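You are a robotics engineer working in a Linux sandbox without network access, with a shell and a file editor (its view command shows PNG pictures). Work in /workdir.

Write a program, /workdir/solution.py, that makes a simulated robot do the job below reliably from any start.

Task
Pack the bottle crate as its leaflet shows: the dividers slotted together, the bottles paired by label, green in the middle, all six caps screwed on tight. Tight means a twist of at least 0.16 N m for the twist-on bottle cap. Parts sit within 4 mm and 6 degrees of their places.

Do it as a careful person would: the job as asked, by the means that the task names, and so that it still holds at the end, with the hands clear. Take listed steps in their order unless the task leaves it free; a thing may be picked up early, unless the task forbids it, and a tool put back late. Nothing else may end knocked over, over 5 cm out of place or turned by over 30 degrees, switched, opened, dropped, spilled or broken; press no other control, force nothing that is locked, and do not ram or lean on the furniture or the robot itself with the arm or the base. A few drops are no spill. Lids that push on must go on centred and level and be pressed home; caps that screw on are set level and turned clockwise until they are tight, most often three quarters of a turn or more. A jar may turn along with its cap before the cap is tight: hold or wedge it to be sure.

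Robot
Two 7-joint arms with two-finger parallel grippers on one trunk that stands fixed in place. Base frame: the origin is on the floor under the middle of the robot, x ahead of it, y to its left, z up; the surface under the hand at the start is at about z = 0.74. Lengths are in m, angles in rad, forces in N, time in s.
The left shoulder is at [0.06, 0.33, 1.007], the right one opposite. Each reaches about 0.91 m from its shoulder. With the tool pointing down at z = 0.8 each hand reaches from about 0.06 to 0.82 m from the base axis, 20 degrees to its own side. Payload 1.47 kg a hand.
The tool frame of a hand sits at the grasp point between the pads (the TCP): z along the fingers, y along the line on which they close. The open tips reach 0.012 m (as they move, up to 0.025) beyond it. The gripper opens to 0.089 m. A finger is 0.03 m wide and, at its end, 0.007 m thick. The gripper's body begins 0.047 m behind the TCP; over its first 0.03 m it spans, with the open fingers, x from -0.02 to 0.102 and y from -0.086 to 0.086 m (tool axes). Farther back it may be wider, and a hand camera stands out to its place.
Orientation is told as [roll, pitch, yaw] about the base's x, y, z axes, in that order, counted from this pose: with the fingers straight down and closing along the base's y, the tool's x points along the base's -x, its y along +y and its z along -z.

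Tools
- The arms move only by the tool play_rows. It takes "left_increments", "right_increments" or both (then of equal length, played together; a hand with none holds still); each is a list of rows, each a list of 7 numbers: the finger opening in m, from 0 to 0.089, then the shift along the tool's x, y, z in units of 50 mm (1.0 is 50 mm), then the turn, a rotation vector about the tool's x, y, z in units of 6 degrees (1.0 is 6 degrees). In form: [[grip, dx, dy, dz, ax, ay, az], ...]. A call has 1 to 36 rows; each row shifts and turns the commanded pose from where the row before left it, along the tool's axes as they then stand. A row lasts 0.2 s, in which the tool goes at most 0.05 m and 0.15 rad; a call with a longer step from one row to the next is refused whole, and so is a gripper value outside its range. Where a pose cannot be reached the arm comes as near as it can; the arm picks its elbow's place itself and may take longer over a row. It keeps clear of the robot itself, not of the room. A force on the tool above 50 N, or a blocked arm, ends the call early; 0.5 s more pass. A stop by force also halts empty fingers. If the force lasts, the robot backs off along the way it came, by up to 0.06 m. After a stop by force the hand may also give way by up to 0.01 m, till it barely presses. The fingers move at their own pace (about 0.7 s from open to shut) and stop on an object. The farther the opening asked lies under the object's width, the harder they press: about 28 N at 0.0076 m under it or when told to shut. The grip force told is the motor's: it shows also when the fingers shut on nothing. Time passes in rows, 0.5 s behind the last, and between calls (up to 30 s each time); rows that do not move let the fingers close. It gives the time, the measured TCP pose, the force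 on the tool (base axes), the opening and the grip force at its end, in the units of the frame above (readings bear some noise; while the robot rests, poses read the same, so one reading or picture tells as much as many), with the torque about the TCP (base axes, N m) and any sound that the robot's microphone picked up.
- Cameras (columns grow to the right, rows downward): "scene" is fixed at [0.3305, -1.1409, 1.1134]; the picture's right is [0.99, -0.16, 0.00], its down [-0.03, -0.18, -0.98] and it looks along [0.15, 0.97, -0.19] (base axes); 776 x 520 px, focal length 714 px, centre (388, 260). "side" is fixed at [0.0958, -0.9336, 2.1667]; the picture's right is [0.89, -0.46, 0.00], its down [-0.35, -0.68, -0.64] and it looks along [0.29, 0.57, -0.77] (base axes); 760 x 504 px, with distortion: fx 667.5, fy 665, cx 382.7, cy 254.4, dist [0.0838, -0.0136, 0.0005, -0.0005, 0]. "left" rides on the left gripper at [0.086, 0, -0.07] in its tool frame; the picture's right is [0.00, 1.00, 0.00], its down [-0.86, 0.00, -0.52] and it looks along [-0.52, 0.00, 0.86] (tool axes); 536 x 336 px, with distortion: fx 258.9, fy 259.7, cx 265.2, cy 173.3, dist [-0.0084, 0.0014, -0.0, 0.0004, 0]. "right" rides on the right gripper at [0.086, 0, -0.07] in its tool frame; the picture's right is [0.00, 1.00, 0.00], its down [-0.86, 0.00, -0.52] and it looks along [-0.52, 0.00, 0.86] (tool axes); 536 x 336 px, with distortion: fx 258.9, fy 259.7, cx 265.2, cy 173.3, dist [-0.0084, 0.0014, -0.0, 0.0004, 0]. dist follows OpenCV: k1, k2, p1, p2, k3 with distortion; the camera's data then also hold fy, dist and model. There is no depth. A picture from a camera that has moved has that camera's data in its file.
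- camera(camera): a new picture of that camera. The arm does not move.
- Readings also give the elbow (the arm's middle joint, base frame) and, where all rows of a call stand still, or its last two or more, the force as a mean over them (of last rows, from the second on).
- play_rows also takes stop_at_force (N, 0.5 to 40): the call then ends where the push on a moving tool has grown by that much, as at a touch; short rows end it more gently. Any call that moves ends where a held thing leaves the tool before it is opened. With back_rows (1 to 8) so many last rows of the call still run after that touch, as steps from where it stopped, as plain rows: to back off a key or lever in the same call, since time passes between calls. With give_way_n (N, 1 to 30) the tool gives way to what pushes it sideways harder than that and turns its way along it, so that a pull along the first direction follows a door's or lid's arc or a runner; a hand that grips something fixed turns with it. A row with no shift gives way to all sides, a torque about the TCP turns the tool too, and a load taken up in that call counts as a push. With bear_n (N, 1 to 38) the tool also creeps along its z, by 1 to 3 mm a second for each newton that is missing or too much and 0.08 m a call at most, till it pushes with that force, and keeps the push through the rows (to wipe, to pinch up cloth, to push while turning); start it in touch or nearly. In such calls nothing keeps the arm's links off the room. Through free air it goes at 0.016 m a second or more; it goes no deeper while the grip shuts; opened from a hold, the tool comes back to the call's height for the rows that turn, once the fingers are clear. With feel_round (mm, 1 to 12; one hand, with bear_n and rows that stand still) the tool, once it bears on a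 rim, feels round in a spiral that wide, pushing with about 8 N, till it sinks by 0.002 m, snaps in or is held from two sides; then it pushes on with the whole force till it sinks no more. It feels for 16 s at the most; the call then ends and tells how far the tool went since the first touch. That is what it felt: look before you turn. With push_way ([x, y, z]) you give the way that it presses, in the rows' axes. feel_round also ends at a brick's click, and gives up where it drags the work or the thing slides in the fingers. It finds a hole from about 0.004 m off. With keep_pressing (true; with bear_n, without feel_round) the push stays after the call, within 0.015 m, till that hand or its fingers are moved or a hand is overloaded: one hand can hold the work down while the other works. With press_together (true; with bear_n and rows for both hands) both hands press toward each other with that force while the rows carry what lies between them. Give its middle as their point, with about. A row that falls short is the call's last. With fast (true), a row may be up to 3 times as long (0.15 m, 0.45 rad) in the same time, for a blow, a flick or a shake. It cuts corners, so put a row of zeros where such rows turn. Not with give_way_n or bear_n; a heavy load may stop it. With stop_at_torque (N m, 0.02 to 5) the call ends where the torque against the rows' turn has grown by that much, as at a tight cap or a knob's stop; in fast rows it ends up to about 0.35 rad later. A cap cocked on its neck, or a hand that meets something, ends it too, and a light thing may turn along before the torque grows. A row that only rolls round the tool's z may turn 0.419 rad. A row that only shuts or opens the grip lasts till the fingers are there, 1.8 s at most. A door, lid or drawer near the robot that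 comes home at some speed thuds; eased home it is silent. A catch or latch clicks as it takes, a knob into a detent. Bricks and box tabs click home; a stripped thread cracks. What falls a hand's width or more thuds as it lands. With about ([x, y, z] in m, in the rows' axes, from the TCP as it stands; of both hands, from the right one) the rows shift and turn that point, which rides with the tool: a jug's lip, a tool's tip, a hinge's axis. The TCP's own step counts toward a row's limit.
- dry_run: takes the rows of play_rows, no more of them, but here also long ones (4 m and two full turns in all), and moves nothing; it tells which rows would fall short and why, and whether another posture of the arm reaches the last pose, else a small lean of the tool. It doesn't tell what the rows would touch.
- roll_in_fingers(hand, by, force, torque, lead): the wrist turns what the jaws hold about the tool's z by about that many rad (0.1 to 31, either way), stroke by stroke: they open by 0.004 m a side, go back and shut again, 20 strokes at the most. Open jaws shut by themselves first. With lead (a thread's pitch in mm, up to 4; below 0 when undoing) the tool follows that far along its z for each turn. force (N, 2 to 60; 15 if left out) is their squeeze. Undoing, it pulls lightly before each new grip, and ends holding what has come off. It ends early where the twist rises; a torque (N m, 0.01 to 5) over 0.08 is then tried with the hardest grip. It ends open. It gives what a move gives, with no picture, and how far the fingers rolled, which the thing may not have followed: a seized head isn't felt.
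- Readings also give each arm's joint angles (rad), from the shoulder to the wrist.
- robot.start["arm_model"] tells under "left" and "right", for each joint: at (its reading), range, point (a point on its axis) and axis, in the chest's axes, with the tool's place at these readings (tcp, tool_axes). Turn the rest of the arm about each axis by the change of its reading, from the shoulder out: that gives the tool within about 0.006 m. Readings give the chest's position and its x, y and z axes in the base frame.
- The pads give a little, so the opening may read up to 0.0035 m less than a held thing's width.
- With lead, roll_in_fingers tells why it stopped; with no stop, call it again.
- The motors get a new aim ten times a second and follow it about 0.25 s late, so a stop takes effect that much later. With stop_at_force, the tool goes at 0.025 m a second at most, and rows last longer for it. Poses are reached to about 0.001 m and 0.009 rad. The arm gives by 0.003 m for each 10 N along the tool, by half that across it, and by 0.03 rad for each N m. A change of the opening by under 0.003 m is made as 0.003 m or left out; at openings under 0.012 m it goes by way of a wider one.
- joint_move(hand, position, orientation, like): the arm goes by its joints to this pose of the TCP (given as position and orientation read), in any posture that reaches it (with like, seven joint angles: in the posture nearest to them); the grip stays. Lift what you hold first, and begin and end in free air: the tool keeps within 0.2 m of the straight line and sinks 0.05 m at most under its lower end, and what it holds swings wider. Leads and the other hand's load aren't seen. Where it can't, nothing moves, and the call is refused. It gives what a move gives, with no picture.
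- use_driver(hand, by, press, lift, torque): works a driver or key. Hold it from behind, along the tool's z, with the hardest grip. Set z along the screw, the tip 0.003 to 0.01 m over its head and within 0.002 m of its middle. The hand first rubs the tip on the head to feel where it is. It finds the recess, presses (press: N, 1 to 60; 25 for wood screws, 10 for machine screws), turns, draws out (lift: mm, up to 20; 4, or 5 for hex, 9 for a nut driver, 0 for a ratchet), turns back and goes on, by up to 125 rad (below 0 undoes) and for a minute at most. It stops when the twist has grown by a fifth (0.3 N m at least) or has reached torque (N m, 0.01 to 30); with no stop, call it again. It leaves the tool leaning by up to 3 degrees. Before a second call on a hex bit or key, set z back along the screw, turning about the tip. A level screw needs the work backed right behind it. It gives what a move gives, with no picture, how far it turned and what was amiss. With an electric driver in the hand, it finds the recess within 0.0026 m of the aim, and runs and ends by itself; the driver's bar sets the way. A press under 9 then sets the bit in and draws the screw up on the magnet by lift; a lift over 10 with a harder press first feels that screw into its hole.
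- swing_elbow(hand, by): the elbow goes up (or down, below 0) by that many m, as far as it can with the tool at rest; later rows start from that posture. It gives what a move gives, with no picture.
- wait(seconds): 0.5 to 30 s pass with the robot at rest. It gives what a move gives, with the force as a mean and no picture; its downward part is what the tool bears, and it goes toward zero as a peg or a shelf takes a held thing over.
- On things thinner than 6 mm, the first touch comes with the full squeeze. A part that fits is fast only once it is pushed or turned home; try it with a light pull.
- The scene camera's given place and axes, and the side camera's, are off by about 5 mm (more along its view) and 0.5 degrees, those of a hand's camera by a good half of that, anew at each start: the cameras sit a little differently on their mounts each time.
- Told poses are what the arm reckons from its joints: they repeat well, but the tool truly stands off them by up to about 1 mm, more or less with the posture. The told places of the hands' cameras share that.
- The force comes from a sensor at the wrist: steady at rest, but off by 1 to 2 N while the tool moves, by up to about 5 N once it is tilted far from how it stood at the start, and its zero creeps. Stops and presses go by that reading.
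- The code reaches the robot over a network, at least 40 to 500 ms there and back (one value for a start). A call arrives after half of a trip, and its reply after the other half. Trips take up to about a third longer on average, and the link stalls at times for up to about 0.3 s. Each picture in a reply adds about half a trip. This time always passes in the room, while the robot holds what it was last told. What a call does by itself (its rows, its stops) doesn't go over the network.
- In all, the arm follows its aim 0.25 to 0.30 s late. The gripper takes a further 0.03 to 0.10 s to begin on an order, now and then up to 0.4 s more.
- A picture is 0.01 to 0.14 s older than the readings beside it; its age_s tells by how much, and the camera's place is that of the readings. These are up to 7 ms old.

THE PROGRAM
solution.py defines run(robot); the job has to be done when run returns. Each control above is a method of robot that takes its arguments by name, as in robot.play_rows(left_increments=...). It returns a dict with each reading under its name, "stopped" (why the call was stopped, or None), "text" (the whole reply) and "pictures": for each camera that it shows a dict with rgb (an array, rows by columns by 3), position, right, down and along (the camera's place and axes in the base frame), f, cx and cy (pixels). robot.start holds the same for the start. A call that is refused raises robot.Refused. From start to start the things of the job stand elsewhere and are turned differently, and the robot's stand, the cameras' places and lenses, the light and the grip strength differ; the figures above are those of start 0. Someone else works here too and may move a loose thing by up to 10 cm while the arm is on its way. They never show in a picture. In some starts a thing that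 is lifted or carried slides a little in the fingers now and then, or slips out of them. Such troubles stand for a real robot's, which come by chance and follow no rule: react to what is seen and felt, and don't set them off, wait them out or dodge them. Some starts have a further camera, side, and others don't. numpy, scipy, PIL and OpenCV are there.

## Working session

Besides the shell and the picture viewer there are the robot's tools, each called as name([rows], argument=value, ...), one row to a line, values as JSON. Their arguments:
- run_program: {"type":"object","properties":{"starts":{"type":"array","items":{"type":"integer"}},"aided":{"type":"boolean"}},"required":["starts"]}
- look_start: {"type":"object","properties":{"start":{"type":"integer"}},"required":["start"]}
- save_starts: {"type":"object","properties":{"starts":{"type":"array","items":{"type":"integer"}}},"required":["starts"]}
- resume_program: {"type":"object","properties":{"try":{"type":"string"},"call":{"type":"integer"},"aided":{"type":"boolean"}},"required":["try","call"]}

Start 0 reads:
clock: 0.0
left_position: [0.4583, 0.2721, 1.0129]
left_orientation: [0.0, 0.0, 0.0]
left_ft_force: [0.0, 0.0, 0.0]
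left_torque: [0.0, 0.0, 0.0]
left_grip_width: 0.0888
left_grasp_force: 0.1
left_joint angles: [1.319, -0.51, -0.979, 2.149, -0.433, 1.319, -2.621]
left_elbow: [0.073, 0.4551, 1.277]
right_position: [0.4311, -0.1687, 1.0101]
right_orientation: [0.0, 0.0, 0.0]
right_ft_force: [0.0, 0.0, 0.0]
right_torque: [0.0, 0.0, 0.0]
right_grip_width: 0.0888
right_grasp_force: 0.1
right_joint angles: [1.442, -0.415, -0.89, 2.159, -0.335, 1.271, -2.443]
right_elbow: [0.089, -0.4229, 1.2881]
chest position: [-0.0001, 0.0001, 1.0073]
chest axes: [[1.0, 0.0004, 0.0], [-0.0004, 1.0, 0.0], [0.0, 0.0, 1.0]]
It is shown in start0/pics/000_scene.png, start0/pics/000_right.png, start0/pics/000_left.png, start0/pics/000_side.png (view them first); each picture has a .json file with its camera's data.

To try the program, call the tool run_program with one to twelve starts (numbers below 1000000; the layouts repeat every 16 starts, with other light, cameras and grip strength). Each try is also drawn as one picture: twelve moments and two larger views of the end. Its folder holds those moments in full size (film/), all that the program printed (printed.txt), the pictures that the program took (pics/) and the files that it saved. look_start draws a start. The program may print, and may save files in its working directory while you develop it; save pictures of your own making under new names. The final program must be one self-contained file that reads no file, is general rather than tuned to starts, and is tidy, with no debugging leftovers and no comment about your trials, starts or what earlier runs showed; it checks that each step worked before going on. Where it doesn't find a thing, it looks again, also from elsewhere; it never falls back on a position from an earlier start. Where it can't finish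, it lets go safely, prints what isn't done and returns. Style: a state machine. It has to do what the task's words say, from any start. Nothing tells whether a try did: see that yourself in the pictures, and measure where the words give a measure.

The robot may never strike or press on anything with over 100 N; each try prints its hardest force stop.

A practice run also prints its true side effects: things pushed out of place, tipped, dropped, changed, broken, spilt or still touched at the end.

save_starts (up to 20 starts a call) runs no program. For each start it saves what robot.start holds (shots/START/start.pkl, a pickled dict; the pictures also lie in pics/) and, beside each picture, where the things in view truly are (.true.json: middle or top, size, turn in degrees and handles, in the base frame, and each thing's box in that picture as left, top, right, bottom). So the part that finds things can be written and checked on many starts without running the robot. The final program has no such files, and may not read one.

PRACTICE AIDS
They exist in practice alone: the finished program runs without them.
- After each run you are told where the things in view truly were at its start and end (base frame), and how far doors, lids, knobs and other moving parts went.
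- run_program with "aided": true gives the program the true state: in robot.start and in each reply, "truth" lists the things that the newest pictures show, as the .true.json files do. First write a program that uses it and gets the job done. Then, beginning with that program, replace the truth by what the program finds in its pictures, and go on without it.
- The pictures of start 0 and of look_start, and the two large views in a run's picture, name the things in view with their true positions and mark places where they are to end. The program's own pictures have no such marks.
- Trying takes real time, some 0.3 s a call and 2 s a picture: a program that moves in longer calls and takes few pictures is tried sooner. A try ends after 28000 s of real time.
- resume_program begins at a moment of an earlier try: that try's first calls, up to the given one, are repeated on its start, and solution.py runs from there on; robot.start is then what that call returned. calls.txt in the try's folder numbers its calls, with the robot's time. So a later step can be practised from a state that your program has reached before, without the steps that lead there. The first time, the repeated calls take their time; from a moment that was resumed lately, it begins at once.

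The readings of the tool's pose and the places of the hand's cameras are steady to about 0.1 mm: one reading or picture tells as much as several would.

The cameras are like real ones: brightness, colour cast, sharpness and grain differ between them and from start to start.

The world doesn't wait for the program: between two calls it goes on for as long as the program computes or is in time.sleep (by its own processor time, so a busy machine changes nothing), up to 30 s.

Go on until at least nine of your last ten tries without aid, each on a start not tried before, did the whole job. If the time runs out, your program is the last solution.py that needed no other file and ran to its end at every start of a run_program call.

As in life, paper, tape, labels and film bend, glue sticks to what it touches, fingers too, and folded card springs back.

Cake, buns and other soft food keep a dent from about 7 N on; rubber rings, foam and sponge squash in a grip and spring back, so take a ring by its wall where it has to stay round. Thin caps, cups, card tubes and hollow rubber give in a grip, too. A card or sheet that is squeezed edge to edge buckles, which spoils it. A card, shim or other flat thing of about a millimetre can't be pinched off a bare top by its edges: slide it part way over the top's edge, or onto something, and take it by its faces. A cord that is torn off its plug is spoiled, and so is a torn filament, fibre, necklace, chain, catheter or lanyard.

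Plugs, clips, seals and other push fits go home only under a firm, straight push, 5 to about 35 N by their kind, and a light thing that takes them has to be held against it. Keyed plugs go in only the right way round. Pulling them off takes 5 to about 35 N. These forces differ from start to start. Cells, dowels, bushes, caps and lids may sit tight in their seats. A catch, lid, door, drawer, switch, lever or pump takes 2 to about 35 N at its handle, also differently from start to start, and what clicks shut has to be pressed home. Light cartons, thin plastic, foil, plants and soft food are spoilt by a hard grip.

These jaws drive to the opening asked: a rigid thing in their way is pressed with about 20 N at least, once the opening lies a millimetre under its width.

```bash
cd /workdir; ls -laR . | head -50; cat start0/pics/*.json; nproc; free -g; python3 -V
```

```text
.:
total 16
drwxr-xr-x  4 agent agent 4096 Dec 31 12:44 .
drwxr-xr-x 22 root  root  4096 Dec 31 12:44 ..
drwxr-xr-x  2 agent agent 4096 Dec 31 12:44 pics
drwxr-xr-x  3 agent agent 4096 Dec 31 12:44 start0

./pics:
total 8
drwxr-xr-x 2 agent agent 4096 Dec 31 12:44 .
drwxr-xr-x 4 agent agent 4096 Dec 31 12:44 ..

./start0:
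total 12
drwxr-xr-x 3 agent agent 4096 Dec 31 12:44 .
drwxr-xr-x 4 agent agent 4096 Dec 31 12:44 ..
drwxr-xr-x 2 agent agent 4096 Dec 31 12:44 pics

./start0/pics:
total 1752
drwxr-xr-x 2 agent agent   4096 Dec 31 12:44 .
drwxr-xr-x 3 agent agent   4096 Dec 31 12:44 ..
-rw-r--r-- 1 agent agent    269 Jan  1  1970 000_left.json
-rw-r--r-- 1 agent agent 295816 Jan  1  1970 000_left.png
-rw-r--r-- 1 agent agent    272 Jan  1  1970 000_right.json
-rw-r--r-- 1 agent agent 284372 Jan  1  1970 000_right.png
-rw-r--r-- 1 agent agent    198 Jan  1  1970 000_scene.json
-rw-r--r-- 1 agent agent 563572 Jan  1  1970 000_scene.png
-rw-r--r-- 1 agent agent    277 Jan  1  1970 000_side.json
-rw-r--r-- 1 agent agent 614481 Jan  1  1970 000_side.png
{"position": [0.372, 0.2722, 1.084], "right": [-0.0009, 1.0, 0.0008], "down": [0.8565, 0.0004, 0.5162], "along": [0.5162, 0.0011, -0.8565], "f": 258.9, "cx": 265.2, "cy": 173.3, "fy": 259.7, "dist": [-0.0084, 0.0014, -0.0, 0.0004, 0], "model": "radial", "age_s": 0.031}{"position": [0.3452, -0.169, 1.0802], "right": [-0.0009, 1.0, 0.0016], "down": [0.8565, -0.0001, 0.5163], "along": [0.5163, 0.0018, -0.8565], "f": 258.9, "cx": 265.2, "cy": 173.3, "fy": 259.7, "dist": [-0.0084, 0.0014, -0.0, 0.0004, 0], "model": "radial", "age_s": 0.055}{"position": [0.3305, -1.1409, 1.1134], "right": [0.9878, -0.1556, 0.0], "down": [-0.0291, -0.1847, -0.9824], "along": [0.1528, 0.9704, -0.187], "f": 714.3, "cx": 388.0, "cy": 260.0, "age_s": 0.077}{"position": [0.0958, -0.9336, 2.1667], "right": [0.8898, -0.4563, 0.0], "down": [-0.3498, -0.682, -0.6423], "along": [0.2931, 0.5715, -0.7664], "f": 667.5, "cx": 382.7, "cy": 254.4, "fy": 665.0, "dist": [0.0838, -0.0136, 0.0005, -0.0005, 0], "model": "radial", "age_s": 0.058}2
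               total        used        free      shared  buff/cache   available
Mem:               3           0           3           0           0           3
Swap:              0           0           0
Python 3.13.15
```

View /workdir/start0/pics/000_scene.png

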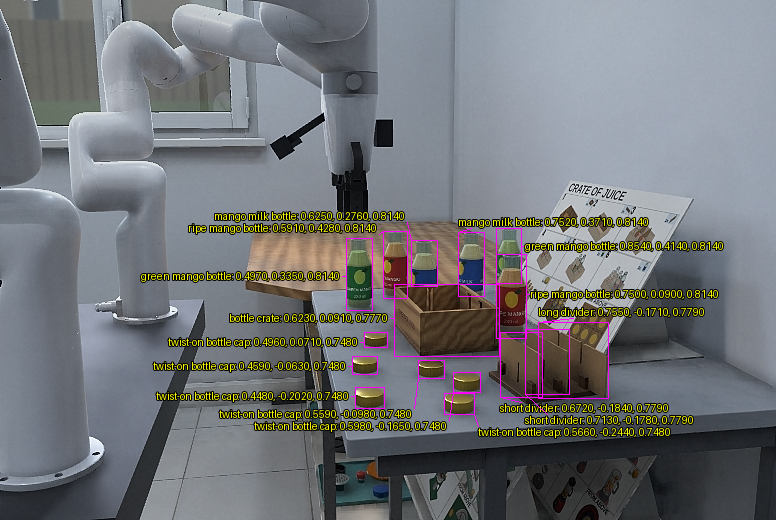

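View /workdir/start0/pics/000_right.png

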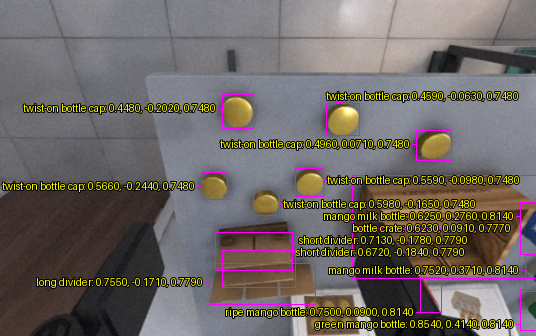

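View /workdir/start0/pics/000_left.png

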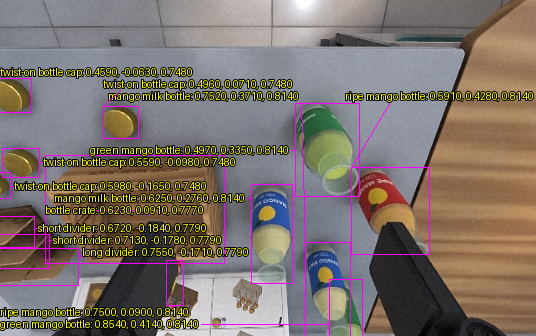

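View /workdir/start0/pics/000_side.png

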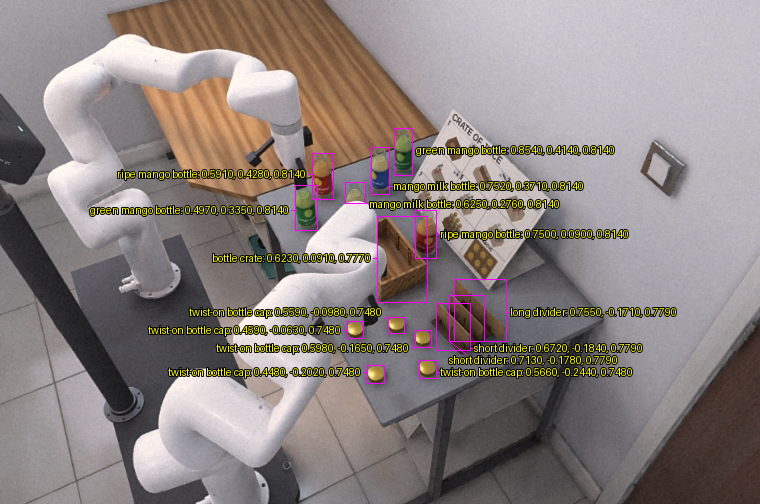

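save_starts(starts=[0,1,2,3,4,5,6,7,8,9,10,11,12,13,14,15])

```text
shots/0: start.pkl, pics/000_scene.true.json, pics/000_right.true.json, pics/000_left.true.json, pics/000_side.true.json
shots/1: start.pkl, pics/000_scene.true.json, pics/000_right.true.json, pics/000_left.true.json, pics/000_side.true.json
shots/2: start.pkl, pics/000_scene.true.json, pics/000_right.true.json, pics/000_left.true.json, pics/000_side.true.json
shots/3: start.pkl, pics/000_scene.true.json, pics/000_right.true.json, pics/000_left.true.json, pics/000_side.true.json
shots/4: start.pkl, pics/000_scene.true.json, pics/000_right.true.json, pics/000_left.true.json, pics/000_side.true.json
shots/5: start.pkl, pics/000_scene.true.json, pics/000_right.true.json, pics/000_left.true.json, pics/000_side.true.json
shots/6: start.pkl, pics/000_scene.true.json, pics/000_right.true.json, pics/000_left.true.json, pics/000_side.true.json
shots/7: start.pkl, pics/000_scene.true.json, pics/000_right.true.json, pics/000_left.true.json, pics/000_side.true.json
shots/8: start.pkl, pics/000_scene.true.json, pics/000_right.true.json, pics/000_left.true.json, pics/000_side.true.json
shots/9: start.pkl, pics/000_scene.true.json, pics/000_right.true.json, pics/000_left.true.json, pics/000_side.true.json
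shots/10: start.pkl, pics/000_scene.true.json, pics/000_right.true.json, pics/000_left.true.json, pics/000_side.true.json
shots/11: start.pkl, pics/000_scene.true.json, pics/000_right.true.json, pics/000_left.true.json, pics/000_side.true.json
shots/12: start.pkl, pics/000_scene.true.json, pics/000_right.true.json, pics/000_left.true.json, pics/000_side.true.json
shots/13: start.pkl, pics/000_scene.true.json, pics/000_right.true.json, pics/000_left.true.json, pics/000_side.true.json
shots/14: start.pkl, pics/000_scene.true.json, pics/000_right.true.json, pics/000_left.true.json, pics/000_side.true.json
shots/15: start.pkl, pics/000_scene.true.json, pics/000_right.true.json, pics/000_left.true.json, pics/000_side.true.json
```

```bash
cd /workdir; ls shots/0 shots/0/pics; cat shots/0/pics/000_side.true.json; echo; python3 -c "
import pickle
d=pickle.load(open('shots/0/start.pkl','rb'))
for k,v in d.items():
    if k=='pictures':
        for c,p in v.items(): print(c,{a:(b if a!='rgb' else b.shape) for a,b in p.items()})
    else: print(k,':',v)
"; pip list 2>/dev/null
```

```text
shots/0:
pics
start.pkl

shots/0/pics:
000_left.json
000_left.png
000_left.true.json
000_right.json
000_right.png
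000_right.true.json
000_scene.json
000_scene.png
000_scene.true.json
000_side.json
000_side.png
000_side.true.json
{"time_s": 0.0, "things": [{"name": "bottle crate", "centre": [0.623, 0.091, 0.777], "size": [0.202, 0.139, 0.075], "yaw": 93.0, "tilt": 0, "foot_top_z": [0.74, 0.815], "box": [377, 216, 427, 302]}, {"name": "long divider", "centre": [0.755, -0.171, 0.779], "size": [0.184, 0.003, 0.062], "yaw": -81.0, "tilt": 0, "foot_top_z": [0.748, 0.81], "box": [454, 279, 506, 341]}, {"name": "short divider", "centre": [0.672, -0.184, 0.779], "size": [0.121, 0.003, 0.062], "yaw": -81.0, "tilt": 0, "foot_top_z": [0.748, 0.81], "box": [436, 303, 470, 350]}, {"name": "short divider", "centre": [0.713, -0.178, 0.779], "size": [0.121, 0.003, 0.062], "yaw": -81.0, "tilt": 0, "foot_top_z": [0.748, 0.81], "box": [449, 295, 484, 341]}, {"name": "ripe mango bottle", "centre": [0.75, 0.09, 0.814], "size": [0.054, 0.054, 0.148], "yaw": -105.0, "tilt": 0, "foot_top_z": [0.74, 0.888], "box": [415, 210, 436, 258]}, {"name": "ripe mango bottle", "centre": [0.591, 0.428, 0.814], "size": [0.054, 0.054, 0.148], "yaw": 36.0, "tilt": 0, "foot_top_z": [0.74, 0.888], "box": [312, 153, 333, 199]}, {"name": "green mango bottle", "centre": [0.497, 0.335, 0.814], "size": [0.054, 0.054, 0.148], "yaw": -92.0, "tilt": 0, "foot_top_z": [0.74, 0.888], "box": [295, 185, 317, 230]}, {"name": "green mango bottle", "centre": [0.854, 0.414, 0.814], "size": [0.054, 0.054, 0.148], "yaw": 40.0, "tilt": 0, "foot_top_z": [0.74, 0.888], "box": [394, 128, 412, 175]}, {"name": "mango milk bottle", "centre": [0.752, 0.371, 0.814], "size": [0.054, 0.054, 0.148], "yaw": -166.0, "tilt": 0, "foot_top_z": [0.74, 0.888], "box": [371, 147, 389, 194]}, {"name": "mango milk bottle", "centre": [0.625, 0.276, 0.814], "size": [0.054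, 0.054, 0.148], "yaw": -166.0, "tilt": 0, "foot_top_z": [0.74, 0.888], "box": [345, 182, 365, 203]}, {"name": "twist-on bottle cap", "centre": [0.496, 0.071, 0.748], "size": [0.04, 0.04, 0.016], "yaw": 113.0, "tilt": 0, "foot_top_z": [0.74, 0.756]}, {"name": "twist-on bottle cap", "centre": [0.459, -0.063, 0.748], "size": [0.04, 0.04, 0.016], "yaw": 179.0, "tilt": 0, "foot_top_z": [0.74, 0.756], "box": [347, 321, 363, 338]}, {"name": "twist-on bottle cap", "centre": [0.448, -0.202, 0.748], "size": [0.04, 0.04, 0.016], "yaw": -39.0, "tilt": 0, "foot_top_z": [0.74, 0.756], "box": [367, 365, 384, 383]}, {"name": "twist-on bottle cap", "centre": [0.559, -0.098, 0.748], "size": [0.04, 0.04, 0.016], "yaw": -159.0, "tilt": 0, "foot_top_z": [0.74, 0.756], "box": [388, 317, 404, 333]}, {"name": "twist-on bottle cap", "centre": [0.598, -0.165, 0.748], "size": [0.04, 0.04, 0.016], "yaw": -94.0, "tilt": 0, "foot_top_z": [0.74, 0.756], "box": [415, 330, 431, 347]}, {"name": "twist-on bottle cap", "centre": [0.566, -0.244, 0.748], "size": [0.04, 0.04, 0.016], "yaw": -127.0, "tilt": 0, "foot_top_z": [0.74, 0.756], "box": [419, 360, 436, 378]}]}
stopped : None
text : clock: 0.0
left_position: [0.4583, 0.2721, 1.0129]
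left_orientation: [0.0, 0.0, 0.0]
left_ft_force: [0.0, 0.0, 0.0]
left_torque: [0.0, 0.0, 0.0]
left_grip_width: 0.0888
left_grasp_force: 0.1
left_joint angles: [1.319, -0.51, -0.979, 2.149, -0.433, 1.319, -2.621]
left_elbow: [0.073, 0.4551, 1.277]
right_position: [0.4311, -0.1687, 1.0101]
right_orientation: [0.0, 0.0, 0.0]
right_ft_force: [0.0, 0.0, 0.0]
right_torque: [0.0, 0.0, 0.0]
right_grip_width: 0.0888
right_grasp_force: 0.1
right_joint angles: [1.442, -0.415, -0.89, 2.159, -0.335, 1.271, -2.443]
right_elbow: [0.089, -0.4229, 1.2881]
chest position: [-0.0001, 0.0001, 1.0073]
chest axes: [[1.0, 0.0004, 0.0], [-0.0004, 1.0, 0.0], [0.0, 0.0, 1.0]]
clock : 0.0
left_position : [0.4583, 0.2721, 1.0129]
left_orientation : [0.0, 0.0, 0.0]
left_ft_force : [0.0, 0.0, 0.0]
left_torque : [0.0, 0.0, 0.0]
left_grip_width : 0.0888
left_grasp_force : 0.1
left_joint angles : [1.319, -0.51, -0.979, 2.149, -0.433, 1.319, -2.621]
left_elbow : [0.073, 0.4551, 1.277]
right_position : [0.4311, -0.1687, 1.0101]
right_orientation : [0.0, 0.0, 0.0]
right_ft_force : [0.0, 0.0, 0.0]
right_torque : [0.0, 0.0, 0.0]
right_grip_width : 0.0888
right_grasp_force : 0.1
right_joint angles : [1.442, -0.415, -0.89, 2.159, -0.335, 1.271, -2.443]
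right_elbow : [0.089, -0.4229, 1.2881]
chest position : [-0.0001, 0.0001, 1.0073]
chest axes : [[1.0, 0.0004, 0.0], [-0.0004, 1.0, 0.0], [0.0, 0.0, 1.0]]
scene {'position': array([ 0.3305, -1.1409,  1.1134]), 'right': array([ 0.9878, -0.1556,  0.    ]), 'down': array([-0.0291, -0.1847, -0.9824]), 'along': array([ 0.1528,  0.9704, -0.187 ]), 'f': 714.3, 'cx': 388.0, 'cy': 260.0, 'age_s': 0.077, 'rgb': (520, 776, 3)}
right {'position': array([ 0.3452, -0.169 ,  1.0802]), 'right': array([-9.0e-04,  1.0e+00,  1.6e-03]), 'down': array([ 8.565e-01, -1.000e-04,  5.163e-01]), 'along': array([ 0.5163,  0.0018, -0.8565]), 'f': 258.9, 'cx': 265.2, 'cy': 173.3, 'fy': 259.7, 'dist': array([-0.0084,  0.0014, -0.    ,  0.0004,  0.    ]), 'model': 'radial', 'age_s': 0.055, 'rgb': (336, 536, 3)}
left {'position': array([0.372 , 0.2722, 1.084 ]), 'right': array([-9.e-04,  1.e+00,  8.e-04]), 'down': array([8.565e-01, 4.000e-04, 5.162e-01]), 'along': array([ 0.5162,  0.0011, -0.8565]), 'f': 258.9, 'cx': 265.2, 'cy': 173.3, 'fy': 259.7, 'dist': array([-0.0084,  0.0014, -0.    ,  0.0004,  0.    ]), 'model': 'radial', 'age_s': 0.031, 'rgb': (336, 536, 3)}
side {'position': array([ 0.0958, -0.9336,  2.1667]), 'right': array([ 0.8898, -0.4563,  0.    ]), 'down': array([-0.3498, -0.682 , -0.6423]), 'along': array([ 0.2931,  0.5715, -0.7664]), 'f': 667.5, 'cx': 382.7, 'cy': 254.4, 'fy': 665.0, 'dist': array([ 0.0838, -0.0136,  0.0005, -0.0005,  0.    ]), 'model': 'radial', 'age_s': 0.058, 'rgb': (504, 760, 3)}
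arm_model : {'left': {'at': [1.31999, -0.51033, -0.97948, 2.1492, -0.43197, 1.31877, -2.62201], 'range': [[-3.05433, 3.05433], [-2.02458, 2.05949], [-3.05433, 3.05433], [-0.05236, 3.15905], [-3.05433, 3.05433], [-1.65806, 3.10669], [-3.05433, 3.05433]], 'point': [[0.06, 0.33, 0.0], [0.06, 0.33, 0.0], [0.0245, 0.4686, 0.2557], [0.073, 0.4547, 0.27], [0.3923, 0.3095, 0.2528], [0.3923, 0.3095, 0.2528], [0.4583, 0.2718, 0.1558]], 'axis': [[0.0, 0.0, -1.0], [0.9687, 0.2481, 0.0], [0.1212, -0.4731, -0.8726], [0.3602, 0.8401, -0.4055], [-0.8408, 0.4807, 0.2491], [0.4963, 0.8681, 0.0], [-0.0002, 0.0001, 1.0]], 'slides': [False, False, False, False, False, False, False], 'tcp': [0.4584, 0.2718, 0.006], 'tool_axes': [[-1.0, -0.0003, -0.0002], [-0.0003, 1.0, -0.0001], [0.0002, -0.0001, -1.0]]}, 'right': {'at': [1.44217, -0.41574, -0.89029, 2.15862, -0.33458, 1.2699, -2.44346], 'range': [[-3.05433, 3.05433], [-2.02458, 2.05949], [-3.05433, 3.05433], [-0.05236, 3.15905], [-3.05433, 3.05433], [-1.65806, 3.10669], [-3.05433, 3.05433]], 'point': [[0.06, -0.33, 0.0], [0.06, -0.33, 0.0], [0.0448, -0.4474, 0.268], [0.0892, -0.4226, 0.2814], [0.3727, -0.2179, 0.25], [0.3727, -0.2179, 0.25], [0.431, -0.1689, 0.153]], 'axis': [[0.0, 0.0, 1.0], [-0.9917, 0.1283, 0.0], [-0.0518, -0.4005, 0.9148], [-0.5328, 0.7859, 0.3139], [0.7316, 0.6142, -0.2958], [-0.6429, 0.766, 0.0003], [0.0003, 0.0006, -1.0]], 'slides': [False, False, False, False, False, False, False], 'tcp': [0.431, -0.1688, 0.0032], 'tool_axes': [[-1.0, -0.0001, -0.0003], [-0.0001, 1.0, 0.0006], [0.0003, 0.0006, -1.0]]}}
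```

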